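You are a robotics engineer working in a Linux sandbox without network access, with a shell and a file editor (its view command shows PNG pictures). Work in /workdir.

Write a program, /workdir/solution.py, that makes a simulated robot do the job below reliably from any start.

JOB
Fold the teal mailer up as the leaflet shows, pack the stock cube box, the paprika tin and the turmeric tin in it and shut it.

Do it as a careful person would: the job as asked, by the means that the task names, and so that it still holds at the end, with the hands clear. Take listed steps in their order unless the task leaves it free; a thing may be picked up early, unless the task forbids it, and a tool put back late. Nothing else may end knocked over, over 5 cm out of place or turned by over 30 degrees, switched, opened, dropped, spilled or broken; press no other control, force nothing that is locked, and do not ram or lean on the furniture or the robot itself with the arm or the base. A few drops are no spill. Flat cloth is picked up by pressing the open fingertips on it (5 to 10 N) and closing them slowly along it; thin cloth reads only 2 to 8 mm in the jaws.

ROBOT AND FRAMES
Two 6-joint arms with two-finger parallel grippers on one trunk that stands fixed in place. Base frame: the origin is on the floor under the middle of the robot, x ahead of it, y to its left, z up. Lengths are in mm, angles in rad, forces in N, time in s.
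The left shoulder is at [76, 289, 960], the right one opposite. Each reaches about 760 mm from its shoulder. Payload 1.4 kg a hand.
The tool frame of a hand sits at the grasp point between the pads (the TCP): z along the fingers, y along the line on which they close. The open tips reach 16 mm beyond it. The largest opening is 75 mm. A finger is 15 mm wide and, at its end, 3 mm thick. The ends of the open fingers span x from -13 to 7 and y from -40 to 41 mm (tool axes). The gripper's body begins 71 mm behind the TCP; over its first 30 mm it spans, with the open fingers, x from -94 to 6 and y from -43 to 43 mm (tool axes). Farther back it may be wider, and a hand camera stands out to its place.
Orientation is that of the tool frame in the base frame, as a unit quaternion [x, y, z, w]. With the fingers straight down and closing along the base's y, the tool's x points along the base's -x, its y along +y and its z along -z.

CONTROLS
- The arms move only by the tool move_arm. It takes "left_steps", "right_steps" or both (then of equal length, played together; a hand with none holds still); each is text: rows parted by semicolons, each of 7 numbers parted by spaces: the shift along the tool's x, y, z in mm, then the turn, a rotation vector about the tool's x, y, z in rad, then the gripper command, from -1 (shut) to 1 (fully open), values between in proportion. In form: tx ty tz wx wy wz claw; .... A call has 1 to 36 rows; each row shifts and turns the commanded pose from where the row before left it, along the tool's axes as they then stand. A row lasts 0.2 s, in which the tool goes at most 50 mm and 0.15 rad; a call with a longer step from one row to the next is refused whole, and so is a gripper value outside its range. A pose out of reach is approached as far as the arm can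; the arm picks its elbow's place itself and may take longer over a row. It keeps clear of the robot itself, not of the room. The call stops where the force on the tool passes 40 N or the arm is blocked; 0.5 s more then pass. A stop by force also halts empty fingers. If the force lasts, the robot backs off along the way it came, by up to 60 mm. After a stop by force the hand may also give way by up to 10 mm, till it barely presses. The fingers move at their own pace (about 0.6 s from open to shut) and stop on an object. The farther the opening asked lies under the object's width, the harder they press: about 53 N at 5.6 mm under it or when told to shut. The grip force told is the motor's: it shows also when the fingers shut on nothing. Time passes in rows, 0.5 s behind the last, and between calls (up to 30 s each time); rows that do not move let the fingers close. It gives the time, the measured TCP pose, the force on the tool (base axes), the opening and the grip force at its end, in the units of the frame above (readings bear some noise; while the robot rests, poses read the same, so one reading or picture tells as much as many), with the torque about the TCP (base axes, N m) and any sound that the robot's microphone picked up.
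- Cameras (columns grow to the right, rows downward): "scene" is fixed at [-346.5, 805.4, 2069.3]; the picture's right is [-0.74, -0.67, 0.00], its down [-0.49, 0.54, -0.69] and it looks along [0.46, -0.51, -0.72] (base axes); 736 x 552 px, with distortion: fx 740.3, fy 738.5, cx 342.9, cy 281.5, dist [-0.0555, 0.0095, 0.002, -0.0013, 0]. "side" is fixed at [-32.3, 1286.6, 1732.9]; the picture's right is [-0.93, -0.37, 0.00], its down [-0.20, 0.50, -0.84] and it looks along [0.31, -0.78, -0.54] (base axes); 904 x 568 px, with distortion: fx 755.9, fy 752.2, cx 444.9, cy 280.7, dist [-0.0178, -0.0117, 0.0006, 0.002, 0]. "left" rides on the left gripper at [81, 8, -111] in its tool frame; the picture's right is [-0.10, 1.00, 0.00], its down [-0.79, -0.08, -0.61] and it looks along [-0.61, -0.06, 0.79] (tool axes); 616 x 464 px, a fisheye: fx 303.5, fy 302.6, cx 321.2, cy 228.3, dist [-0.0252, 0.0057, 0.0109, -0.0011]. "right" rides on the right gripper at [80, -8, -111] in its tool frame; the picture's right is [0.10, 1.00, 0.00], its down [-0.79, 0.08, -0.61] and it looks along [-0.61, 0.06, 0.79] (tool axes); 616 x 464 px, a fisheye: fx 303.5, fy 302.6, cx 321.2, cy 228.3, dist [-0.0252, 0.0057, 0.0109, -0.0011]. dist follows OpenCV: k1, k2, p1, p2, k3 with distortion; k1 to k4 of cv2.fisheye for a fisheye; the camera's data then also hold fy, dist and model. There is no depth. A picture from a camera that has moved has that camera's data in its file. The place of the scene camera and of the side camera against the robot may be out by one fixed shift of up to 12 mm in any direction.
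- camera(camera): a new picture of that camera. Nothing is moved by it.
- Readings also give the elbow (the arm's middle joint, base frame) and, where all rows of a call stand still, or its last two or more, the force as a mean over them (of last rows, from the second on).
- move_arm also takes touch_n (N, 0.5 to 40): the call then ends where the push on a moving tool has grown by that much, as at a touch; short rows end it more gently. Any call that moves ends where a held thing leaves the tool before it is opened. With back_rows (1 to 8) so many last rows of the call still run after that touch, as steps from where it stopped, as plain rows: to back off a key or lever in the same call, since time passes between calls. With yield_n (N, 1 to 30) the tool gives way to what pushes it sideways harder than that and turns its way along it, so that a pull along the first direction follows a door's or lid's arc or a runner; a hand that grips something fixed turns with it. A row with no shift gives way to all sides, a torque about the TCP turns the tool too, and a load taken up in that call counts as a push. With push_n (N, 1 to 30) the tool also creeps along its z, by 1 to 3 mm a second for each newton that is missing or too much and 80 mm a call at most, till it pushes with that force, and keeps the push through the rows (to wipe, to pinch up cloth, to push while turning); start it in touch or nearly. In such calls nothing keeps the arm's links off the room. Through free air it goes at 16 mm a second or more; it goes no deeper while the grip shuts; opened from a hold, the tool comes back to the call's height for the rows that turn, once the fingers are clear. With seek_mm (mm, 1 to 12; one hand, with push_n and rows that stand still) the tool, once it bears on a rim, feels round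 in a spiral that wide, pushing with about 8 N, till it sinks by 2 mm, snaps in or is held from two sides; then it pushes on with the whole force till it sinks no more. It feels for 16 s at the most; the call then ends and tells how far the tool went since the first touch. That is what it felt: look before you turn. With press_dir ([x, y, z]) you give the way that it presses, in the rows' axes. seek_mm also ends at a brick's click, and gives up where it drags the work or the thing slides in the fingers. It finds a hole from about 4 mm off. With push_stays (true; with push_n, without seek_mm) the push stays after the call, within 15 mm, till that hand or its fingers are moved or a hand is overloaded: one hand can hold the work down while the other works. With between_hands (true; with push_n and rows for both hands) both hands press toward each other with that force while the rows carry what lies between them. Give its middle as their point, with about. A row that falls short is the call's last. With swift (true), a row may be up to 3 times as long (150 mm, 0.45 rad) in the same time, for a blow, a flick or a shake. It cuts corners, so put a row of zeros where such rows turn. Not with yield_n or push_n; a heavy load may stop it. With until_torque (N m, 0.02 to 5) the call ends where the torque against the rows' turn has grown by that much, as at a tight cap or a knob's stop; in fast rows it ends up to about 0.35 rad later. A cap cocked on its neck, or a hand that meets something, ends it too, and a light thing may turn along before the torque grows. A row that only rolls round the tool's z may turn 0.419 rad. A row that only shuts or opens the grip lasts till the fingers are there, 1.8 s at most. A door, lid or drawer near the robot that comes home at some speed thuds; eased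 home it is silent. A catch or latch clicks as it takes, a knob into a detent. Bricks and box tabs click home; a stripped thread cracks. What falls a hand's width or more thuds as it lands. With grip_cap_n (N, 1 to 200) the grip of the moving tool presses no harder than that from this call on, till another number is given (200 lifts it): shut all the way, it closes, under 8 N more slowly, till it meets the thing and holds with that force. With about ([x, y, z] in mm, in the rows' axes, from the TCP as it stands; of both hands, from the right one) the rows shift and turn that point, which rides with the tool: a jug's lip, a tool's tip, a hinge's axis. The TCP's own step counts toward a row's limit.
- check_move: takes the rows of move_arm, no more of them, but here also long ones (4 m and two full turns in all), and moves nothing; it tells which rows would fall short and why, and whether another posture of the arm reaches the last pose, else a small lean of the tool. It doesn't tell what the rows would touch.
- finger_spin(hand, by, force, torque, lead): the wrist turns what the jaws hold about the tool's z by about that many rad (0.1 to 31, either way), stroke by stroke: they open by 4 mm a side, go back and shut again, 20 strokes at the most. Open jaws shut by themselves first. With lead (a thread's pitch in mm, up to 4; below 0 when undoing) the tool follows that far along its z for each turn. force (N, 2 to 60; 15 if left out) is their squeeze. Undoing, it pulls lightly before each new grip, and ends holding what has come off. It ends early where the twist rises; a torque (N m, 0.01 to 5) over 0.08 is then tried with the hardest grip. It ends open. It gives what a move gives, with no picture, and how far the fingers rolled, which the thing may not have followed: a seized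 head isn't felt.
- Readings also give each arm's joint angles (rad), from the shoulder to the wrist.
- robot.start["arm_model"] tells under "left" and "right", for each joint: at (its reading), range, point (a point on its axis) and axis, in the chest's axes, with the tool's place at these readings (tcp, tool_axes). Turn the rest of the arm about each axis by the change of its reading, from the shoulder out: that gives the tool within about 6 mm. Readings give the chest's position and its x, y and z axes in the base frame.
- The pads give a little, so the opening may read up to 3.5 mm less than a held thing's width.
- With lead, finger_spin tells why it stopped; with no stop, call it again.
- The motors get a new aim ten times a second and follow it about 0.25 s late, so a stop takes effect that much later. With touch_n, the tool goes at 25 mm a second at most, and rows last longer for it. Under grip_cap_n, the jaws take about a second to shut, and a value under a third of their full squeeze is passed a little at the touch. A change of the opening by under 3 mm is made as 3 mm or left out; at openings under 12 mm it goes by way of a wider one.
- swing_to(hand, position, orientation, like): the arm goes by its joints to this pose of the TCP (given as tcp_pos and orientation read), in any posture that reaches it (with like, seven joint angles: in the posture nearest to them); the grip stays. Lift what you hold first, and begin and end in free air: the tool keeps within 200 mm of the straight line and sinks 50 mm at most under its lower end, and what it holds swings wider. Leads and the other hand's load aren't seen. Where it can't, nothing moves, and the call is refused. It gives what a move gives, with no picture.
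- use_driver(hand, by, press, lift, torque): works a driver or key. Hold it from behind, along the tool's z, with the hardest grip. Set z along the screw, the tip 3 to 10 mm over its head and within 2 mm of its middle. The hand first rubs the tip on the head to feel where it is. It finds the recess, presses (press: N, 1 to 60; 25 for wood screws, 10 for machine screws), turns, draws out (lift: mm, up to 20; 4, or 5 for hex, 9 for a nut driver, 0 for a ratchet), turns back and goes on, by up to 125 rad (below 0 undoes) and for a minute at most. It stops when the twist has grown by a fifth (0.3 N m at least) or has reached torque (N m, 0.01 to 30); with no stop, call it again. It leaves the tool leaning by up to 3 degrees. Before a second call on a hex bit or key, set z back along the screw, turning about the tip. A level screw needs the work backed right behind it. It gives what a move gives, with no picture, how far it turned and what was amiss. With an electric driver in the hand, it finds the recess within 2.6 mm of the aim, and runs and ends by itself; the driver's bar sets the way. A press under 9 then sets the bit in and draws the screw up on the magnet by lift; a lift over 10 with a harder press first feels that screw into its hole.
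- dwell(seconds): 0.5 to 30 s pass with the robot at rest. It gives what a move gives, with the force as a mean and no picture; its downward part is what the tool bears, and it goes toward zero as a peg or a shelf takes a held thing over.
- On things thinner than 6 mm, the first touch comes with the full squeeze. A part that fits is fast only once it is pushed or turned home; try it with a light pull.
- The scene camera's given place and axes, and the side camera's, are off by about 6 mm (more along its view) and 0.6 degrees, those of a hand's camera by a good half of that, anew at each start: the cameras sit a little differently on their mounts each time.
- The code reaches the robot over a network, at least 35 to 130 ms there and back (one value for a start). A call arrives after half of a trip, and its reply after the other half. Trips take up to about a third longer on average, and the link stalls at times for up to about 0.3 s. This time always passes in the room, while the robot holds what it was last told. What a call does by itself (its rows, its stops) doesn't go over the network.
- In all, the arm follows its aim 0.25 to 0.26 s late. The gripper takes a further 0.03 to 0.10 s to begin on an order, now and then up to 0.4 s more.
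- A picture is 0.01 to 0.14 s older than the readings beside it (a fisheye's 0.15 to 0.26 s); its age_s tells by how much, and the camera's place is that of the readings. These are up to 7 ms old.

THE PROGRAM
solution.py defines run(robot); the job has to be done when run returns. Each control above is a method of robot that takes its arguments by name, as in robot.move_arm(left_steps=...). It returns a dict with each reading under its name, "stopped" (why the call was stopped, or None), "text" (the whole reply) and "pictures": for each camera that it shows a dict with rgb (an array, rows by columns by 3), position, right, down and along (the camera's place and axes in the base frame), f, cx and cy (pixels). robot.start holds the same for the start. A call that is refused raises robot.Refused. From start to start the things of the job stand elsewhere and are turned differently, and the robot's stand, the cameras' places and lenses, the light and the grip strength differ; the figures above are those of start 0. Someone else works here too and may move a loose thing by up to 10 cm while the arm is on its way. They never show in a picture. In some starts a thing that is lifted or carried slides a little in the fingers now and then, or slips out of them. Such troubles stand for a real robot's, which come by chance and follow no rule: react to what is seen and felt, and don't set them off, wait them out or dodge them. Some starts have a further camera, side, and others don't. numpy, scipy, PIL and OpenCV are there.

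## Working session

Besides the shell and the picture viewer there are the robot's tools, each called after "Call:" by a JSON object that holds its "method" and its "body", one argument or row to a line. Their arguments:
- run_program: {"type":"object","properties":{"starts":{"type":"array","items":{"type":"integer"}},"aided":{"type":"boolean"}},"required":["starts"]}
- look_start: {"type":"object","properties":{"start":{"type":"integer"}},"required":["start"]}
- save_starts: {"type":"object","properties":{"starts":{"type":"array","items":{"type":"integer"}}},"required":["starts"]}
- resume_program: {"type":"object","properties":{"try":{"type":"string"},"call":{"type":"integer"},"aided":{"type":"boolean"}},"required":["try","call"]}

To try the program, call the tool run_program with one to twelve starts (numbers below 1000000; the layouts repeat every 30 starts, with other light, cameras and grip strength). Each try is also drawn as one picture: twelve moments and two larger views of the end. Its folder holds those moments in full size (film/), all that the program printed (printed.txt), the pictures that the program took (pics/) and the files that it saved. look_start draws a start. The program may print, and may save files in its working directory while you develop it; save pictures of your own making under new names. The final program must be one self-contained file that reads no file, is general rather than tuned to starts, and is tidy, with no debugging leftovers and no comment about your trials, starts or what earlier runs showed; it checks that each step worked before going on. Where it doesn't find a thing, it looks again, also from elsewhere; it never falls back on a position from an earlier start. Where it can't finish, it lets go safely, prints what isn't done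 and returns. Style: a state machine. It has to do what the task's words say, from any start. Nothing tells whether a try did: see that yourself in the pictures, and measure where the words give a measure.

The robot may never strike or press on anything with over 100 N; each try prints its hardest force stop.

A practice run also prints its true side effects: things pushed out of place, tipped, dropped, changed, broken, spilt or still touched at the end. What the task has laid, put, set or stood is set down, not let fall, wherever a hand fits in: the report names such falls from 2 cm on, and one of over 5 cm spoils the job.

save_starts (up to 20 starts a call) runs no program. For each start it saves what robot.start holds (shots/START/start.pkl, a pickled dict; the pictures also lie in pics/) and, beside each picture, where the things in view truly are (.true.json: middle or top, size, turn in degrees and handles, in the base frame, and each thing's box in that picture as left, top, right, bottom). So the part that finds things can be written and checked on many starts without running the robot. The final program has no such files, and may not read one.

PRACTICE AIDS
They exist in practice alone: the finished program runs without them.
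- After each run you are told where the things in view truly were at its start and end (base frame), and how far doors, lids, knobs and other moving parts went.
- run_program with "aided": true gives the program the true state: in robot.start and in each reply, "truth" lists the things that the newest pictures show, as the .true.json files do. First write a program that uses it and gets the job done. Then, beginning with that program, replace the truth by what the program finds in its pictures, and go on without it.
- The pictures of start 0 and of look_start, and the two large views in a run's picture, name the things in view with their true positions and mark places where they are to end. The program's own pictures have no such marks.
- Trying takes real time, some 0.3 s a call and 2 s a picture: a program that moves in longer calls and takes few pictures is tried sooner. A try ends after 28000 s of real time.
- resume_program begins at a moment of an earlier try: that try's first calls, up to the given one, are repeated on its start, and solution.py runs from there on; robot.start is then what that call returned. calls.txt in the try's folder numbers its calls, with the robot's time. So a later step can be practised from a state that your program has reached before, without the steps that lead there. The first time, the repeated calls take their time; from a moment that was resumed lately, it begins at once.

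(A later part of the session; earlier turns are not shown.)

```bash
cd /workdir && cat src/h_folds.py
```

```text
# ---------------------------------------------------------------- the folds


def springs_to(angle):
    """Where a crease comes to rest after it has been held at an angle."""
    return max(0.0, 0.62 * angle - 6)


def resists(mailer, name, length, start):
    """Torque in N mm with which a crease of some length, at rest at a start angle, pushes back."""
    return length * np.clip(0.06 * (mailer.angles[name] - start), 0.0, 1.6)


class Folds(Hands):

    def drag_to(self, place, press=5):
        """Slide the flat mailer to another place with the shut tips of both hands on its sides."""
        m, arms = self.mailer, self.body.arms

        def ways(goal):
            def build(m, p):
                stops = stops_to(m, goal, p, 5)
                return [(stop, {hand: Step(touching(attitude(stops[2], s * p[hand + ' heading'], p[hand + ' back'], s * p[hand + ' out']),
                                                    stop.spot('floor', p[hand + ' u'], s * p[hand + ' v'], 3.0), -UP), -press * UP, 0.0)
                                for hand, s in SIDE.items()}) for stop in stops]
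            free = {'heading': (-35, 35), 'back': (-8, 15), 'out': (5, 15), 'u': (0, 12), 'v': (130, 14)}
            return [(build, {**{f'{hand} {name}': value for hand in SIDE for name, value in free.items()}, **BOW})]
        moments = self.plan_towards(place, ways)
        path = [steps for _, steps in moments]
        self.arrive({hand: Step(shifted(drawn_back(step.T, 40), 8 * UP), width=0.0) for hand, step in path[0].items()})
        self.confirm()
        self.go({hand: [Step(shifted(step.T, 4 * UP), speed=70), Step(step.T, step.push[:3], speed=25)] for hand, step in path[0].items()})
        start = {hand: path[0][hand].tip(arms[hand].now) for hand in SIDE}
        pull = {hand: 0.4 * press * capped(path[-1][hand].tip() - path[0][hand].tip(), 10) / 10 for hand in SIDE}
        for steps in path[1:] + path[-1:] * 2:
            self.go({hand: steps[hand].changed(force=pull[hand]) for hand in SIDE}, speed=45)
            lag = {hand: (steps[hand].tip() - path[0][hand].tip() + start[hand] - steps[hand].tip(arms[hand].now)) * LEVEL for hand in SIDE}
            self.note(f'lag {lag["left"][:2]} {lag["right"][:2]}')
            pull = {hand: capped(pull[hand] + 0.12 * lag[hand], press) for hand in SIDE}
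        ends = {hand: shifted(path[-1][hand].T, -lag[hand]) for hand in SIDE}
        self.go({hand: [Step(T, -press * UP), Step(shifted(T, 5 * UP)), Step(shifted(drawn_back(T, 40), 8 * UP))] for hand, T in ends.items()})
        self.mailer = Mailer(moments[-1][0].place, m.angles)

    def pinch_wing(self, top=44, press=18):
        """Kink a flat wing up: one fingertip pins the lid behind the crease, the other pad lifts the wing's edge."""
        hand, name, s, length, wide = 'left', 'left wing', 1, 49, 68.0
        self.plan([self.raising()], mailer=self.mailer.bent({name: 18}))

        def way(facing):
            def build(m, p):
                out = m.way(0, s, 0)

                def placed(behind, angle, gap=0.0):
                    dx = length * cosd(angle) + 1.5 * sind(angle) + behind + gap
                    dy = length * sind(angle) - 1.5 * cosd(angle) - 1.5 - (angle == 0)
                    width, lifted = np.hypot(dx, dy), angle > 0
                    y, z = facing * (out * dx + UP * dy) / width, (out * dy - UP * dx) / width
                    R = np.c_[np.cross(y, z), y, z] @ ry(-p['tilt'])
                    corner = vec(np.clip(0.5 + p['tilt'], -5, 6), -facing * (width / 2 + 3 * lifted), 16)
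                    T = pose(R, m.spot('floor', 187, s * 87, 3.0) - (behind + 3 * lifted) * out - R @ corner)
                    return m.bent({name: angle}, (name,)), Step(T, -press * UP, width - 3 * (gap == 0), -facing * width * (0.5 if lifted else 0.05))
                (flat, seat), room = placed(wide - length - 5.5, 0, 5.5), wide - length - 10
                path = [(flat, Step(shifted(seat.T, 40 * UP), width=wide)), (flat, seat), placed(room, 0)]
                path += [placed(room * (1 - top * t / 50), top * t) for t in (0.25, 0.5, 0.75, 1)] + [placed(room * (1 - top / 50), 0.45 * top)]
                return [(bent, {hand: step}) for bent, step in path]
            return build, {'tilt': (18, 14)}
        above, seat, pinch, *lift, lower = steps = [steps[hand] for _, steps in self.plan([way(s), way(-s)], False)]
        self.make_room(hand, steps)
        self.arrive({hand: above})
        self.confirm()
        seat.speed, lower = 15, lower.changed(force=6 * UP)
        for step in lift + [lower]:
            step.width = length - 12
        self.go({hand: [Step(shifted(seat.T, 4 * UP), width=wide), seat]}, speed=60)
        self.go({hand: [pinch] * 4}, grip_cap_n=15)
        self.note(f'shut w{self.body[hand].width:.1f}')
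        self.go({hand: lift}, spin=0.4, grip_cap_n=10)
        self.note(f'lifted w{self.body[hand].width:.1f}')
        if self.body[hand].width > length - 9:
            self.body.dwell(4)
        self.go({hand: lower}, spin=0.5)
        loose = Step(lower.T, lower.push[:3], min(75.0, self.body[hand].width + 3), lower.push[3])
        self.go({hand: [loose, loose, Step(shifted(lower.T, 6 * UP), speed=100), Step(shifted(lower.T, 40 * UP), width=75.0)]}, grip_cap_n=GRIP)
        self.mailer = Mailer(self.mailer.place, {**self.mailer.angles, name: 0.55 * top - 6})

    def raise_back(self):
        self.fold(self.plan([self.raising()]), 8, 12)

    def raising(self, top=112):
        """One finger slides under the kinked left wing. Held lightly by that wing, the lid takes the back wall up."""
        wing, start, wide = 'left wing', self.mailer.angles['back'], 36.0

        def build(m, p):
            kink = p['kink'] if start < 12 else max(self.mailer.angles[wing], p['kink'] - start)

            def placed(angle, lid=0.0, width=0.0, push=0.0):
                bent = m.bent({'back': angle, 'lid': lid, wing: kink}, (wing,))
                lean = np.interp(angle, (p['pivot'], top), (p['lean'], p['end lean']))
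                T = bent.fold(wing) @ pose(edgewise(lean, -1), (p['along'], 129, max(1.5, width / 2)))
                return bent, Step(T, push * bent.inward('lid'), width)
            level, near = m.bent({}, (wing,)), placed(start, width=wide)[1]
            if start < 12:
                T, out = shifted(near.T, (TABLE - lowest(near.T, wide)) * UP), -unit(near.T[:3, 2] * LEVEL)
                inward = [(level, Step(shifted(T, mm * out + w * UP), width=wide, speed=speed))
                          for mm, w, speed in ((30, 35, None), (32, 7, None), (32, -3, 12), (31, 2.5, 20), (16, 2.5, 25), (0, 2.5, 25))]
            else:
                near = near.changed(-8 * level.inward(wing))
                inward = [(level, Step(drawn_back(near.T, 45), width=wide)), (level, near)]
            inward += [placed(start, width=width) for width in (20.0, 0.0)]
            bearing = [placed(angle, np.interp(angle - start, (0, 30), (0, 10)), push=np.interp(angle - start, (0, 30), (0, 2.5)))
                       for angle in np.linspace(start, top, int((top - start) / 16) + 2)[1:]]
            outward = [placed(top + t * (springs_to(top) - top), 10 * (1 - t)) for t in (0.33, 0.67, 1)]
            bent, last = outward[-1]
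            outward += [(bent, Step(drawn_back(last.T, mm), width=width)) for mm, width in ((0, 15.0), (0, 30.0), (45, 30.0))]
            return Script('left', on_floor(m, p, p['hold v']), inward, bearing, outward)
        return build, {'lean': (110, 12), 'end lean': (40, 15), 'pivot': (30, 12), 'along': (186, 3), 'kink': (31, 3),
                       'hold u': (5, 4), 'hold v': (10, 20), **holder('right', -90, -42, 18, (15, 8, 10))}

    def press_back(self, top=160):
        """Bend the back wall far over, so that it stays upright. For the last stretch the lid needs the room of the holding hand."""
        start, soft = self.mailer.angles['back'], ('left back ear', 'left wing')

        def build(m, p):
            def lying(lean, skew):
                return m.frame[:3, :3] @ rz(-skew) @ rx(-lean) @ rz(p['roll']) @ DOWN
            first, last, bearing, alone = lying(p['lean'], p['skew']), lying(p['end lean'], p['end skew']), [], []
            for angle, r in ((start, 85), (72, 83), (86, 76), (102, 66), (115, 57), (126, 52), (136, 51)):
                bent = m.bent({'back': angle, 'lid': 0.1 * max(0, r - 58) - 1.6 * max(0, angle - 126)}, soft + ('lid',) * (r > 58))
                T = touching(between(first, last, (angle - 80) / 50), bent.spot('lid' if r > 58 else 'back', 59 + r, 66), bent.inward('back'))
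                if angle > start + 6 or not bearing:
                    bearing.append((bent, Step(T, resists(bent, 'back', 190, start - 14) / r * bent.inward('back'), 0.0)))
            for angle in (127, *np.linspace(137, top, 3)):
                bent = m.bent({'back': angle, 'lid': 0}, soft)
                T = touching(last, bent.spot('back', 59 + 51, 66), bent.inward('back'))
                alone.append((bent, Step(T, m.way(-1, 0, np.interp(angle, (127, 140, top), (-7, -11, -16))), 0.0)))
            near = shifted(bearing[0][1].T, -24 * m.inward('back'))
            inward = [(m.bent({}, soft), Step(T, width=0.0)) for T in (drawn_back(near, 100), near)]
            rest = m.bent({'back': springs_to(top)}, soft)
            outward = [(bent, Step(step.T, 0.3 * step.push[:3], 0.0)) for bent, step in bearing[-2::-1]
                       if bent.angles['back'] > rest.angles['back']]
            clear = touching(first, rest.spot('back', 59 + 80, 70, -18), rest.inward('back'))
            outward += [(rest, Step(drawn_back(clear, mm), width=0.0)) for mm in (0, 100)]
            return Script('left', on_floor(m, p, 66 - p['apart']), inward, bearing, outward, alone)
        free = {'lean': (66, 6), 'skew': (-16, 6), 'roll': (-2, 6), 'end lean': (48, 8), 'end skew': (14, 8),
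                'hold u': (4, 5), 'apart': (25, 12), **holder('right', -96, -47, 13, (12, 5, 10))}
        self.fold(self.plan([(build, free)]), 14)

    def kink(self, name, top):
        """Give a flat wall a set: one hand pins it to the table, the other tips the mailer up by its flap."""
        rest, front = springs_to(top), name == 'front'

        def way(hand, facing):
            s, other = SIDE[hand], OTHER[hand]

            def build(m, p):
                clear, _, pin = holding(m, p, *((-75, s * p['along']) if front else (-p['along'], s * 120)))
                tipped = [m.tipped(name, angle) for angle in (*np.linspace(0, top, 4), (top + rest) / 2, rest)]
                level = m.bent({name: rest}, (name, 'flap'))
                return [(stop, {hand: step, other: grip}) for stop, step, grip in
                        zip([m, *tipped, level, level], [clear] + [pin] * 6 + [clear] * 2, by_flap(other, facing, p, tipped + [level]))]
            free = ({'along': (70, 10), **holder(hand, 10, -34, 42, (45, 12, 8)), 'grip lean': (80, 20), 'grip v': (48, 10)} if front else
                    {'along': (12, 10), **holder(hand, 0, -24, 46, (30, 12, 8)), 'grip lean': (70, 20), 'grip v': (50, 10)})
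            return build, free
        hands = ('left', 'right') if front else (name.split()[0],)
        moments = self.plan([way(hand, facing * SIDE[hand]) for facing in (1, -1) for hand in hands])
        hand, other = moments[0][1]
        clear, pin = moments[0][1][hand], moments[1][1][hand]
        near, (above, *held, down, away) = Step(shifted(pin.T, 4 * UP), speed=70), [steps[other].T for _, steps in moments]
        self.arrive(moments[0][1])
        self.confirm()
        self.take(other, held[0])
        self.go({hand: [near, pin]})
        self.go({other: held[1:4], hand: pin}, speed=80, spin=0.35)
        self.note(f'tipped F{self.body[hand].force}')
        self.body.dwell(5)
        self.go({other: held[4:], hand: pin}, speed=80, spin=0.35)
        self.go({hand: [near, clear]})
        self.note('free')
        self.go({other: down}, speed=80, spin=0.35)
        self.release(other, down, away)
        self.mailer = Mailer(self.mailer.place, moments[-1][0].angles)

    def press_front(self, top=158, wide=66.0):
        """One hand stands behind the back wall. The other, with its fingers side by side, pushes the front wall's edge up and far over."""
        start = self.mailer.angles['front']

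        def way(hand, v):
            s = SIDE[hand]

            def build(m, p):
                def placed(angle, off=0.0):
                    bent = m.bent({'front': angle}, ('front',))
                    lean = np.interp(angle, (50, 100, 145), (p['back'], p['mid back'], p['end back']))
                    face, aim = max(angle, 90 + WEDGE + lean), np.interp(angle, (30, 60, 90, 120, 140, top), (102, 110, 118, 132, 148, top + 4))
                    overlap = np.interp(angle, (30, 125), (14, 10))
                    corner = bent.spot('front', -117, -s * v) + m.frame[:3, :3] @ ry(face) @ vec(overlap, 0, -off) + m.way(2 * (off == 0), 0, 0)
                    push = np.interp(angle, (125, 140, 155), (resists(bent, 'front', 190, start - 3) / 55 / cosd(aim - angle), 11, 17))
                    T = pose(attitude(m, 0, lean, 0), corner) @ pose(p=(5, 0, -16))
                    return bent, Step(T, (off == 0) * push * m.way(sind(aim), 0, cosd(aim)), wide)
                near = placed(start, 8)[1]
                inward = [(m, Step(shifted(near.T, m.way(*by)), width=wide)) for by in ((-12, 0, 45), (0, 0, 0))]
                bearing = [placed(angle) for angle in np.linspace(start, top, int((top - start) / 15) + 2)]
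                rest = springs_to(top)
                outward = [(bent, step.changed(force=-0.7 * step.push[:3])) for bent, step in bearing[-2::-1] if bent.angles['front'] > rest]
                bent, clear = placed(rest, 14)
                outward += [(bent, clear), (bent, Step(shifted(clear.T, m.way(-12, 0, 40)), width=wide))]
                return Script(hand, holding(m, p, 68, -s * min(85, v + p['apart']), 0.0), inward, bearing, outward, brace=0.8)
            return build, {'back': (-12, 6), 'mid back': (-12, 6), 'end back': (-28, 10), 'apart': (10, 10),
                           **holder(OTHER[hand], -35, 18, 47, (25, 12, 10))}
        self.fold(self.plan([way(hand, v) for v in (16, 52) for hand in SIDE]), 14)

    def turn_ear(self, hand, end, top=145):
        name, s, e = f'{hand} {end} ear', SIDE[hand], 1 if end == 'back' else -1
        start = self.mailer.angles[name]

        def build(m, p):
            def lying(lean, skew):
                return m.frame[:3, :3] @ rz(-s * e * skew) @ rx(-s * lean) @ rz(s * p['roll']) @ DOWN
            first, last = lying(p['lean'], p['skew']), lying(p['end lean'], p['end skew'])

            def placed(angle, off=0.0):
                bent = m.bent({name: angle}, (name,))
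                point = bent.spot(name, e * (59 + np.interp(angle, (80, top), (p['height'], 14))), s * (95 + 42), -off)
                T = touching(between(first, last, angle / top), point, bent.inward(name))
                return bent, Step(T, (off == 0) * resists(bent, name, 55, start - 10) / 42 * bent.inward(name), 0.0)
            bearing = [placed(angle) for angle in np.linspace(start, top, int((top - start) / 20) + 2)]
            near = placed(start, 12)[1]
            inward = [(m, Step(drawn_back(near.T, 60), width=0.0)), (m, near)]
            outward = [placed(angle, 3) for angle in np.linspace(top - 10, springs_to(top), 3)] + [placed(springs_to(top), 15)]
            outward.append((outward[-1][0], Step(drawn_back(outward[-1][1].T, 60), width=0.0)))
            return Script(hand, on_floor(m, p, -s * p['apart']), inward, bearing, outward)
        free = {'lean': (48, 12), 'skew': (15 - 12 * e, 15), 'roll': (22, 25), 'end lean': (47 + 4 * e, 15), 'end skew': (-10 - 28 * e, 20),
                'height': (24, 3), 'hold u': (0, 10), 'apart': (35, 15), **holder(OTHER[hand], -82, -9, 22)}
        self.fold(self.plan([(build, free)]), 6)

    def roll_side(self, hand):
        """Lift a side over its ears, roll its inner wall down with one finger while the other backs it, and snap it home."""
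        s, angles = SIDE[hand], self.mailer.angles
        outer, top, inner = (f'{hand} {part}' for part in ('outer', 'top', 'inner'))
        soft = (outer, top, inner, f'{hand} front ear', f'{hand} back ear')
        first, kink = min(angles[outer] + 2, 80), angles[top] + angles[inner]

        def build(m, p):
            def shaped(up, over):
                strip = np.interp(over, (0, 30, 80, 114, 146, 180), (0, 15, 66, 92, 90, 79))
                return m.bent({outer: up, top: strip, inner: over - strip}, soft)

            def lying(lean, tilt):
                return m.frame[:3, :3] @ rx(-s * lean) @ ry(tilt) @ DOWN
            low, u, bearing, sprung = lying(p['lean'], p['low tilt']), p['u'], [], kink > 45
            for up in np.linspace(first, 88, int((88 - first) / 15) + 2):
                if sprung:
                    bent = m.bent({outer: up}, soft)
                    T = touching(lying(max(38, 100 - up), p['tilt']), bent.spot(outer, u, s * (98.2 + 42)), bent.inward(outer), 75.0, s)
                    bearing.append((bent, Step(T, min(3.0, 1 + (up - first) / 15) * bent.inward(outer), 75.0, s * 37.5)))
                else:
                    bent = shaped(up, kink + np.interp(up, (first, first + 15, first + 75), (0, 6, 18)))
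                    R = between(lying(40, p['tilt']), low, np.interp(up, (40, 88), (1, 0)))
                    T = touching(R, bent.spot(inner, u, s * (163.2 + 38)), bent.inward(inner))
                    bearing.append((bent, Step(beneath(T, bent, inner), min(2.5, 1 + (up - first) / 15) * bent.inward(inner), 0.0)))
            T = shifted(bearing[0][1].T, -8 * m.inward(outer if sprung else inner))
            T = shifted(T, max(0, TABLE + 5 - lowest(T, 75.0 * sprung)) * UP)
            inward = [(m.bent({}, soft), Step(shifted(T, m.way(0, s * v, w)), width=75.0 * sprung)) for v, w in ((45, 40), (30, 12 * sprung), (0, 0))]
            for over, lean, r, gap in ((25, 38, 38, 12), (44, 35, 35, 10), (62, 31, 31, 8), (80, 25, 27, 5), (98, 18, 25, 3), (114, 10, 25, 2),
                                       (130, 4, 28, 1), (144, 0, 33, 1), (154, 0, 38, 1), (166, 0, 39, 0), (180, 0, 39, 0)):
                bent, R = shaped(90, over), lying(lean, p['tilt'])
                point = bent.spot(inner, u, s * (163.2 + r + 10 * (sprung and r < 30)))
                width = min(75, (99.7 + gap - (point - m.frame[:3, 3]) @ m.way(0, s, 0)) / cosd(lean))
                T = touching(R, point, bent.inward(inner), width, -s)
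                down = np.interp(over, (50, 80, 115, 154, 180), (2, 4, 5.5, 5, 3))
                if over > min(kink + 12, 90):
                    bearing.append((bent, Step(T, m.way(0, -2.5 * s * (over < 100), -down), width, -s * width / 2)))
            done = shaped(90, 180)
            T = pose(R, done.spot('floor', u, s * 95, 23)) @ pose(p=-TIP)
            if kink > 150:
                inward, bearing = [(done, Step(drawn_back(T, mm), width=50.0)) for mm in (60, 0)], []
            snapped = about(T @ pose(p=TIP - (0, 0, 26)), m.way(s, 0, 0), 13) @ T
            outward = [(done, Step(T, width=26.0))] * 3 + [(done, Step(drawn_back(T, 70), width=26.0))]
            return Script(hand, on_floor(m, p, -s * p['apart']), inward, bearing + [(done, Step(T, width=0.0))], outward,
                          finish=[(done, Step(snapped, width=10.0))])
        free = {'lean': (48, 6), 'low tilt': (-8, 15), 'tilt': (-27, 10), 'u': (0, 6), 'hold u': (-3, 12), 'apart': (44, 15),
                **holder(OTHER[hand], -78, -12, 27)}
        script, clicks = self.plan([(build, free)]), self.body.clicks + 2
        self.fold(script, lambda hand, hold: self.snap(hand, hold, clicks))
        return self.body.clicks >= clicks

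    def snap(self, hand, hold, clicks):
        """Squeeze the rolled wall and rock its top inward till its tabs have clicked home. Gives where the fingertips held it."""
        arm, axis = self.body[hand], self.mailer.way(SIDE[hand], 0, 0)
        for _ in range(3):
            T = arm.now
            self.go({hand: [Step(T, width=0.0)] * 3, OTHER[hand]: hold})
            self.note(f'squeezed w{arm.width:.1f}')
            if arm.width < 12:
                break
        for grip, angle in product((GRIP, 55), (0, 7, 13, 19, 25)):
            rocked = Step(about(T @ pose(p=TIP - (0, 0, 26)), axis, angle) @ T, -(4 + angle / 4) * UP, 0.0)
            if self.body.clicks < clicks and (angle or grip > GRIP) and self.in_way(hand, [rocked]) > -10:
                with suppress(Trouble):
                    self.go({hand: [rocked if angle else Step(T, width=14.0)] * 2, OTHER[hand]: hold}, grip_cap_n=grip)
                self.note(f'rocked {angle} w{arm.width:.1f} gap {self.in_way(hand, [rocked]):.0f}')
        return carry(T, TIP)

    def twist(self, hands, name, top, lid=0.0):
        """Take a wing or the flap between the fingers and turn it about its crease, while the lid leans by some angle."""
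        start, upright = self.mailer.angles[name], self.mailer.angles['lid']
        rest = start + np.sign(top - start) * springs_to(abs(top - start))
        back = upright + np.sign(lid) * springs_to(abs(lid))

        def way(hand, facing):
            s = SIDE[hand]

            def build(m, p):
                grip = pose(edgewise(s * p['lean'], facing), (265, s * p['along'], 1.5) if name == 'flap' else (p['along'], s * 118, 1.5))

                def placed(angle, leaning, width=0.0, away=0.0):
                    bent = m.bent({name: angle, 'lid': leaning}, (name,))
                    return bent, Step(drawn_back(bent.fold(name) @ grip, away), width=width)
                inward = [placed(start, upright, 45.0, 50)] + [placed(start, upright, width) for width in (45.0, 15.0, 0.0)]
                bearing = [placed(start + (top - start) * t, upright + lid * t) for t in np.linspace(0, 1, int(abs(top - start) / 22) + 2)]
                outward = [placed((top + rest) / 2, (upright + lid + back) / 2), placed(rest, back), placed(rest, back, 15.0),
                           placed(rest, back, 30.0), placed(rest, back, 30.0, 50)]
                return Script(hand, on_floor(m, p, -s * p['apart']), inward, bearing, outward)
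            free = ({'lean': (42, 10), 'along': (70, 4), 'apart': (22, 12), **holder(OTHER[hand], 0, -31, 2)} if name == 'flap' else
                    {'lean': (36, 20), 'along': (188, 5), 'apart': (32, 12), **holder(OTHER[hand], -80, -11, 22)})
            return build, {**free, 'hold u': (-3, 10)}
        self.fold(self.plan([way(hand, facing * SIDE[hand]) for facing in (1, -1) for hand in hands]), 5)

    def crimp_wing(self, hand):
        """One finger sweeps a wing over; then both press it flat against the lid."""
        name, s = f'{hand} wing', SIDE[hand]
        start, lid = self.mailer.angles[name], self.mailer.angles['lid']

        def build(m, p):
            def placed(angle, push=1, free=0.0):
                bent = m.bent({name: angle, 'lid': np.interp(angle - start, (0, 20, 90), (lid, max(lid + 4, 6), max(lid + 2, 3)))}, (name, 'lid'))
                normal, lean = bent.inward(name), np.interp(angle, (60, 150), (p['lean'], 0))
                r, gap = np.interp(angle, (30, 80, 130), (41, 38, 34)), np.interp(angle, (0, 60, 100, 130), (25, 12, 5, 0))
                force = push * resists(bent, name, 103, start - 8) / 38 * (normal + bent.inward('lid') * max(0, -cosd(angle)))
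                return bent, astride(bent, name, r, s * p['along'], lean, p['tilt'], s, gap + 2 * free, force).changed(-free * normal)
            bearing = [placed(angle) for angle in np.linspace(start, 170, int((170 - start) / 20) + 2)]
            (bent, flat), near, (rest, clear) = bearing[-1], placed(start, 0, 10)[1], placed(103, 0, 10)
            inward = [(m, Step(drawn_back(near.T, 55), width=near.width)), (m.bent({}, (name,)), near)]
            outward = [placed(140, 0, 2), (rest, clear), (rest, Step(drawn_back(clear.T, 55), width=clear.width))]
            return Script(hand, on_floor(m, p, -s * p['apart']), inward, bearing + [(bent, Step(flat.T, width=0.0))], outward)
        free = {'tilt': (47, 8), 'along': (-172, 3), 'lean': (10, 6), 'hold u': (-4, 10), 'apart': (30, 12), **holder(OTHER[hand], 0, -34, 2)}
        self.fold(self.plan([(build, free)]), 8)

    def tucking(self, hand):
        """One hand stands behind the box. The other, astride lid and flap, steers the flap in behind the front wall."""
        s, lid, flap = SIDE[hand], self.mailer.angles['lid'], self.mailer.angles['flap']

        def build(m, p):
            path = []
            for angle, fold, r, gap, press in ((lid, flap, 36, 14, 0), (lid + 5, flap + 10, 36, 6, 0), (lid + 12, 100, 34, 3, 0),
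                                               (26, 112, 32, 1, 0), (40, 115, 31, 1, 2), (52, 115, 30, 1, 4.5),
                                               (61, 115, 29, 1, 5.5), (66, 115, 28, 0, 5.5), (71, 113, 26, 0, 5)):
                if len(path) < 3 or angle > lid + 15 or angle > 70:
                    bent = m.bent({'lid': angle, 'flap': fold}, ('flap', 'lid'))
                    push = press * bent.inward('flap') + min(1, (angle - lid) / 12) * (2.5 * bent.inward('lid') - UP)
                    path.append((bent, astride(bent, 'flap', r, s * p['along'], max(14, angle - 12), p['tilt'], -s, gap, push)))
            near = path[0][1].changed(-8 * m.inward('flap'))
            inward = [(m, Step(drawn_back(near.T, 50), width=near.width)), (m, near)]
            last, rest = path[-1][1], m.bent({'lid': 74, 'flap': 99}, ('flap', 'lid'))
            T = shifted(last.T, m.way(-8, 0, 0))
            loose = [Step(T, -3 * UP, last.width + 16)] * 2 + [Step(drawn_back(T, mm), width=last.width + 16) for mm in (10, 60)]
            return Script(hand, holding(m, p, 68, s * p['along'], 0.0), inward, path, [(rest, step) for step in loose])
        return build, {'tilt': (47, 12), 'along': (-20, 12), **holder(OTHER[hand], -16, 15, 44)}

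    def tuck(self):
        self.fold(self.plan([self.tucking(hand) for hand in SIDE]), 0.5)

    def press_lid(self):
        start = min(self.mailer.angles['lid'], 85)

        def way(hand):
            def build(m, p):
                R = attitude(m, SIDE[hand] * p['heading'], p['back'], SIDE[hand] * p['out'])

                def placed(angle, push=0.0, off=0.0):
                    bent = m.bent({'lid': angle, 'flap': 180 - angle}, ('lid', 'flap'))
                    return bent, Step(touching(R, bent.spot('lid', 117 + 88, 0, -off), bent.inward('lid')), -push * UP, 0.0)
                bearing = [placed(start + (90 - start) * t, push) for t, push in ((0, 2), (0.35, 5), (0.7, 7), (1, 9), (1, 14))]
                return Script(hand, None, [placed(start, 0, 45), placed(start, 0, 8)], bearing, [placed(90, 0, 5), placed(90, 0, 60)])
            return build, {'heading': (-40, 30), 'back': (-5, 10), 'out': (10, 10)}
        self.fold_alone(self.plan([way(hand) for hand in SIDE], False), 10)
```

```bash
cd /workdir && cat src/g_hands.py
```

```text
# ---------------------------------------------------------------- working with the hands

UP = vec(0, 0, 1)
LEVEL = vec(1, 1, 0)
HOLDING = 14.0
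GRIP = 25.0
HOME, HOME_SPREAD = vec(420, 60, 0), vec(50, 120, 18)
EASY, UNEASY, WORTH_MOVING, TIGHTEST = 5.0, 7.0, 3.5, -7.0


class Misplaced(Exception):
    """The mailer lies badly for a step. The argument is a better place."""


class Moved(Trouble):
    """Something is no longer where it was seen."""


def attitude(mailer, heading, back, left):
    """A hand that points down, is turned by a heading and then leans to the mailer's back and left."""
    return mailer.frame[:3, :3] @ turn(np.radians([-left, back, 0])) @ rz(heading) @ DOWN


def touching(R, point, towards, width=0.0, finger=0):
    """The pose in which the shut tips, or the tip of one finger (+1 or -1), bear on a point from a direction."""
    corners = FINGERTIP + (0, width / 2, 0)
    corners = (corners * (1, finger, 1) if finger else np.vstack([corners, corners * (1, -1, 1)])) @ R.T
    middle = corners.mean(0)
    return pose(R, point - middle - towards * ((corners - middle) @ towards).max())


def beneath(T, mailer, name):
    """The pose of a shut hand, lowered away from a panel till the panel's edge just lies on the fingers."""
    points = carry(mailer.fold(name), COVERS[name] - (0, 0, 1.5))
    for _ in range(12):
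        gap = gap_to_points(T, 0.0, points, 0.0)
        if gap > -0.3:
            break
        T = shifted(T, 1.1 * gap * mailer.inward(name))
    return T


def edgewise(lean, facing):
    """A hand that points along a panel's -u, turned in the panel's plane, with a finger on either face."""
    return rz(lean) @ np.array([[0, 0, -1], [-facing, 0, 0], [0, facing, 0]])


def astride(mailer, name, r, along, lean, tilt, facing, gap, push=(0, 0, 0)):
    """The step that has one fingertip on a folding panel, r from its crease, and the other a gap behind its parent."""
    parent, hinge, _ = PANELS[name]
    F, point = mailer.fold(parent) @ hinge, carry(mailer.fold(name) @ hinge, (r, along, -1.5))
    R = F[:3, :3] @ ry(lean) @ edgewise(0, facing) @ ry(-tilt)
    width = np.clip(((point - F[:3, 3]) @ F[:3, 2] + 1.5 + gap) / cosd(lean), 0, 75)
    return Step(touching(R, point, mailer.inward(name), width, facing), push, width, facing * width / 2)


def lowest(T, width):
    """The height of the lowest corner of the fingertips."""
    corners = FINGERTIP + (0, width / 2, 0)
    return carry(T, np.vstack([corners, corners * (1, -1, 1)]))[:, 2].min()


def shifted(T, by):
    return pose(p=by) @ T


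def about(T, axis, degrees):
    """The turn about an axis through the origin of a pose."""
    return pose(turn(np.radians(degrees) * axis), T[:3, 3]) @ pose(p=-T[:3, 3])


def drawn_back(T, mm):
    return T @ pose(p=(0, 0, -mm))


def holder(hand, heading, back, out, spread=(35, 15, 15)):
    """Free values for the attitude of a hand that holds something down."""
    s = SIDE[hand]
    return dict(zip(('hold heading', 'hold back', 'hold left'), zip((s * heading, back, s * out), spread)))


def holding(m, p, u, v, w=3.0):
    """Steps that bring the shut tips down on a spot: above it, just over it, and pressing."""
    T = touching(attitude(m, p['hold heading'], p['hold back'], p['hold left']), m.spot('floor', u, v, w), -UP)
    return [Step(shifted(drawn_back(T, 50), 8 * UP), width=0.0), Step(shifted(T, 4 * UP), width=0.0, speed=70),
            Step(T, -HOLDING * UP, width=0.0, speed=25)]


def on_floor(m, p, v):
    return holding(m, p, np.clip(p['hold u'], -42, 42), np.clip(v, -76, 76))


def by_flap(hand, facing, p, mailers):
    """Steps of a hand that takes the flap: clear of it, holding it in each pose of the mailer, and clear again."""
    grip = pose(edgewise(SIDE[hand] * p['grip lean'], facing), (261, SIDE[hand] * p['grip v'], 1.5))
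    poses = [m.fold('flap') @ grip for m in mailers]
    return [Step(T, width=width) for T, width in zip([drawn_back(poses[0], 55), *poses, drawn_back(poses[-1], 55)],
                                                     [56.0, 56.0] + [0.0] * (len(poses) - 2) + [56.0, 56.0])]


BOW = {'bow x': (0, 30), 'bow y': (0, 30)}


def stops_to(m, goal, p, count, lift=0.0):
    """The mailer on its way to a goal, which may bow round what is in between."""
    return [m.moved(m.place + t * (goal - m.place) + 4 * t * (1 - t) * vec(p['bow x'], p['bow y'], 0), lift) for t in np.linspace(0, 1, count)]


class Script:
    """The path of a working hand by phases, each a list of (mailer, step), and the steps of the hand that holds."""

    def __init__(self, hand, hold, inward, bearing, outward, alone=(), finish=(), brace=0.4):
        self.hand, self.hold, self.alone, self.finish, self.brace = hand, hold, alone, finish, brace
        self.inward, self.bearing, self.outward = inward, bearing, outward

    def __iter__(self):
        path = [*self.inward, *self.bearing, *self.finish, *self.outward]
        for k, (m, step) in enumerate(path):
            yield m, {self.hand: step, **({OTHER[self.hand]: self.hold[2 * (0 < k < len(path) - 1)]} if self.hold else {})}
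        for m, step in self.alone:
            yield m, {self.hand: step}
        if self.alone:
            yield self.bearing[-1][0], {self.hand: self.alone[1][1], OTHER[self.hand]: self.hold[0]}


class Hands:
    """Planned moves of the two hands round the mailer."""

    def __init__(self, body):
        self.body, self.room, self.mailer = body, Room(body), None
        self.go, self.may_move = body.move, True

    def follow(self, hand, vias, width):
        self.go({hand: [Step(T, width=width) for T in vias + vias[-1:]]}, speed=170, spin=0.6, by_joints=True, grip_cap_n=GRIP)

    def travel(self, hand, goal, width):
        vias = self.room.route(hand, goal, width, self.mailer)
        self.follow(hand, vias, width)
        return vias

    def rest(self, hand):
        s = SIDE[hand]
        place = vec(290, s * max(s * self.mailer.place[1] + 270, 230), 950)
        return self.travel(hand, pose(rz(-45 * s) @ ry(-5) @ DOWN, place), 0.0)

    def in_way(self, hand, steps):
        """How near the other arm stands to where these steps take a hand."""
        return gap_between(self.room.ordered(hand, steps), self.room.standing(OTHER[hand])[1]).min()

    def arrive(self, goals):
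        """Take hands to their steps, first the one whose place is free."""
        order = sorted(goals, key=lambda hand: -min(self.in_way(hand, [goals[hand]]), 40))
        if self.in_way(order[0], [goals[order[0]]]) < 14:
            self.rest(OTHER[order[0]])
        for hand in order:
            try:
                self.travel(hand, goals[hand].T, goals[hand].width)
            except Blocked:
                self.rest(OTHER[hand])
                self.travel(hand, goals[hand].T, goals[hand].width)
                if hand != order[0]:
                    self.travel(order[0], goals[order[0]].T, goals[order[0]].width)

    def make_room(self, hand, steps):
        if self.in_way(hand, steps) < 25:
            self.rest(OTHER[hand])

    def lean_apart(self):
        """Tip hands that have come too close away from each other, each about its fingertips."""
        for hand, arm in self.body.arms.items():
            T, wrist = arm.now, (-44, 0, -166)
            if self.in_way(hand, [Step(T, width=arm.width)]) < 12:
                axis = unit(np.cross(-T[:3, 2], carry(T, wrist) - carry(self.body[OTHER[hand]].now, wrist)))
                with suppress(Trouble):
                    self.go({hand: Step(about(T @ pose(p=TIP), axis, 8) @ T, width=min(75.0, arm.width + 8) * (arm.width > 1.2))}, spin=0.3)

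    def back_off(self):
        """Let go of whatever card the fingers hold, and draw both hands back along their fingers."""
        order = sorted(SIDE, key=lambda hand: self.body[hand].width < 1.2)
        for arm in self.body.arms.values():
            arm.rebase()
        self.lean_apart()
        for hand in order:
            arm = self.body[hand]
            width = min(75.0, arm.width + 20) * (arm.width > 1.2)
            if gap_to_points(arm.now, arm.width, np.vstack([self.mailer.cloud, arm.now[:3, 3] * LEVEL + TABLE * UP]), 0.0) < 22:
                for out, up in ((70, 15), (45, 5), (0, 45), (20, 0)):
                    with suppress(Trouble):
                        self.go({hand: [Step(arm.now, width=width)] * 3 + [Step(shifted(drawn_back(arm.now, out), up * UP))]}, speed=60)
                        break

    def plan(self, ways, movable=True, mailer=None):
        """The best of several ways, each a builder of moments with its free values. It may call for a better place."""
        m = mailer or self.mailer

        def search(placing, first=None):
            found = []
            for build, free in ways:
                def made(p):
                    return build(m.moved([p[key] for key in placing]) if placing else m, p)
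                cost, margin, p = self.room.best(made, {**free, **placing}, first)
                found.append((cost, margin, p, made(p)))
                if cost < EASY:
                    break
            return min(found, key=lambda way: way[0])
        cost, margin, p, moments = search({})
        self.moments = list(moments)
        self.note(f'plan {cost:.1f} m{margin:.1f} ' + ' '.join(f'{v:.0f}' for v in p.values()))
        cost += np.sum(strangeness((m.place - HOME) / HOME_SPREAD) ** 2)
        if movable and self.may_move and cost > UNEASY:
            placing = dict(zip(('x', 'y', 'yaw'), zip(HOME, HOME_SPREAD)))
            there = search(placing)
            if there[0] > 2 * EASY:
                there = min(there, search(placing, dict(zip(placing, m.place))), key=lambda way: way[0])
            self.note(f'plan there {there[0]:.1f} m{there[1]:.1f} ' + ' '.join(f'{v:.0f}' for v in there[2].values()))
            if 1.2 * there[0] + WORTH_MOVING < cost:
                raise Misplaced(vec(*(there[2][key] for key in placing)))
        if margin < TIGHTEST:
            raise Trouble('there is no room for the hands')
        return moments

    def confirm(self):
        pass

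    def take(self, hand, T):
        self.go({hand: [Step(T), *[Step(T, width=w) for w in (40, 25, 12, 0, 0, 0)]]}, speed=70)
        self.holds_card(hand)

    def holds_card(self, hand):
        self.note(f'took w{self.body[hand].width:.1f}')
        if not 1.0 < self.body[hand].width < 6:
            raise Trouble('the fingers did not shut on the card')

    def release(self, hand, at, above):
        self.go({hand: [Step(at), Step(at), *[Step(at, width=w) for w in (15, 40, 56, 56)], Step(above, speed=90)]}, speed=30, spin=0.2)

    def carry_to(self, place):
        """Take the mailer by its flap to another place, or as far towards it as one hand can."""
        m, grip = self.mailer, {'grip lean': (25, 25), 'grip v': (15, 22), **BOW}

        def way(hand, facing, goal):
            def build(m, p):
                m = m.bent({}, ('flap',))
                stops = [m, *stops_to(m, goal, p, 5, 8), m.moved(goal)]
                return [(stop, {hand: step}) for stop, step in zip(stops[:1] + stops + stops[-1:], by_flap(hand, facing, p, stops))]
            return build, grip
        hands = sorted(SIDE, key=lambda hand: -SIDE[hand] * (m.place[1] + place[1]))
        moments = self.plan_towards(place, lambda goal: [way(hand, facing * SIDE[hand], goal) for facing in (1, -1) for hand in hands])
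        hand, steps = next(iter(moments[0][1])), [step for _, steps in moments for step in steps.values()]
        self.make_room(hand, steps)
        self.arrive({hand: steps[0]})
        self.confirm()
        self.take(hand, steps[1].T)
        self.go({hand: steps[2:-2]}, speed=60, spin=0.25)
        self.note('carried')
        self.release(hand, steps[-2].T, steps[-1].T)
        self.mailer = Mailer(moments[-1][0].place, m.angles)

    def plan_towards(self, place, ways):
        """A move to a place, or part of the way there, on which the mailer nowhere lies much worse than it does now."""
        for share in (1, 0.6, 0.3):
            try:
                moments = self.plan(ways(self.mailer.place + share * (place - self.mailer.place)), False)
            except Trouble:
                continue
            margins = self.room.margins(moments)
            if share < 0.5 or (margins[:, :-1].min() > -2 and margins[:, -1].min() > min(0, margins[0, -1]) - 7):
                return moments
        raise Trouble('the mailer cannot be moved')

    def fold(self, script, finish, grip=GRIP):
        """One hand holds the mailer; the other goes in, bears on the card, dwells and comes out.
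        For a last stretch that the bearing hand does alone, the holding hand steps out of the card's way."""
        hand, other, down, alone, outward = script.hand, OTHER[script.hand], script.hold, script.alone, script.outward
        inward, bearing = script.inward, script.bearing
        self.arrive({other: down[0], hand: inward[0][1]})
        self.confirm()
        self.go({other: down[1:]})
        table = self.enter(hand, [step for _, step in inward[1:]], grip)
        slid, reached = self.bear(hand, [step.changed(table) for _, step in inward[-1:] + bearing], down[2], script.brace)
        down, alone = [step.changed(slid) for step in down], [step.changed(slid) for _, step in alone]
        if reached < len(bearing) - 1.5:
            way_in = (inward[:1] + bearing)[int(reached)::-1]
            alone, outward = [], [(m, Step(step.T, width=step.width)) for m, step in way_in]
            finish = 0.5
        if alone:
            self.mailer = Mailer(self.mailer.place + slid, bearing[-1][0].angles)
            self.go({hand: alone[1]})
            self.go({other: down[1::-1]})
            self.note('let go')
            try:
                vias = self.rest(other)
            except Blocked:
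                vias = None
            else:
                self.bear(hand, alone[1:])
        if callable(finish):
            slid = finish(hand, down[2]) - bearing[-1][1].tip()
        else:
            self.body.dwell(finish)
        self.note('held')
        if alone:
            if vias:
                self.bear(hand, [step.changed(force=-0.7 * step.push[:3]) for step in alone[::-1]])
                self.follow(other, vias[-2::-1] + [down[0].T], 0.0)
            self.go({other: down[1:]})
            self.note('back')
        self.go({hand: [step.changed(slid) for _, step in outward], other: down[2]}, speed=70)
        self.go({other: down[1::-1]})
        self.mailer = Mailer(outward[-1][0].place + slid * LEVEL, outward[-1][0].angles)

    def fold_alone(self, script, seconds):
        """One hand goes in, bears on the card, dwells and comes out; the mailer's own footing takes the load."""
        hand = script.hand
        self.make_room(hand, [steps[hand] for _, steps in script])
        self.arrive({hand: script.inward[0][1]})
        self.confirm()
        self.go({hand: [step for _, step in script.inward[1:]]}, speed=60)
        self.bear(hand, [step for _, step in script.inward[-1:] + script.bearing])
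        self.body.dwell(seconds)
        self.note('held')
        self.go({hand: [step for _, step in script.outward]}, speed=60)
        self.mailer = Mailer(self.mailer.place, script.outward[-1][0].angles)

    def bear(self, hand, steps, hold=None, brace=0.0):
        """Follow steps against the card's spring, pushing harder where the hand lags. Gives how far the mailer slid and the hand got."""
        arm, holder, last = self.body[hand], self.body[OTHER[hand]], len(steps) - 1
        pin, slid, extra, done, way, weight = hold and hold.tip(holder.now), np.zeros(3), np.zeros(3), 0.0, np.zeros(3), 0.0
        for _ in range(last + 6):
            aim = min(done + 1, last)
            k = min(int(aim - 1e-6), last - 1)
            stride = steps[k + 1].tip() - steps[k].tip()
            length = max(np.linalg.norm(stride), 1.0)
            extra, way = turn(np.cross(way, stride / length)) @ extra, stride / length
            step = steps[k].towards(steps[k + 1], aim - k).changed(slid, extra)
            weight = np.clip(weight + 0.6 * (holder.force[2] - HOLDING - 1), -5, 8)
            counter = capped(-brace * step.push[:3] * LEVEL - 0.15 * slid, 9 * brace) + weight * UP
            self.go({hand: step, OTHER[hand]: hold.changed(force=counter)} if hold else {hand: step}, speed=60)
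            moved = (hold.tip(holder.now) - pin) * LEVEL if hold else slid
            lag, slid = step.tip() - step.tip(arm.now) + moved - slid, moved
            self.note(f'{aim:.1f} lag{np.round(self.mailer.frame[:3, :3].T @ lag)} P{np.round(self.mailer.frame[:3, :3].T @ step.push[:3])} H{holder.force[2]:.0f} s{np.linalg.norm(slid):.0f}' + (f' w{arm.width:.0f}/{step.width:.0f}' if 0 < step.width < 75 else ''))
            done = aim - np.clip((lag @ way - 4) / length, 0, 0.8)
            extra = capped(0.85 * extra + 0.13 * lag, 7.0)
            if aim == last and lag @ way < 3:
                break
        return slid, done

    def enter(self, hand, steps, grip):
        """Go in. A step that dips under the table's top feels its height; the steps after it skim over that."""
        arm, table, trim = self.body[hand], None, 0.0

        def lowered(step, by):
            self.go({hand: step.changed(-by * UP)}, speed=50, grip_cap_n=grip)
            return lowest(arm.now, step.width) - TABLE
        for step in steps:
            depth = TABLE - lowest(step.T, step.width)
            height = lowered(step, -trim - (table or 0.0))
            if table is not None:
                self.note(f'enter h{height - table:.1f}/{-depth:.1f} table {table:.1f} off{np.round(self.mailer.frame[:3, :3].T @ (step.tip(arm.now) - step.tip()))} F{arm.force[2]:.0f}')
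            if depth > 1:
                for more in (4, 8, 12, 16):
                    table, height = height, lowered(step, more)
                    self.note(f'felt {table:.1f} {height:.1f}')
                    if height > table - 1.5:
                        break
            elif table is not None:
                trim = np.clip(trim - 0.7 * (height - table + depth), -7, 4)
        if steps[0].width > 0 == steps[-1].width:
            self.go({hand: [Step(arm.meant, width=0.0)] * 2})
            self.holds_card(hand)
        return (table or 0.0) * UP

    def note(self, tag):
        pass
```

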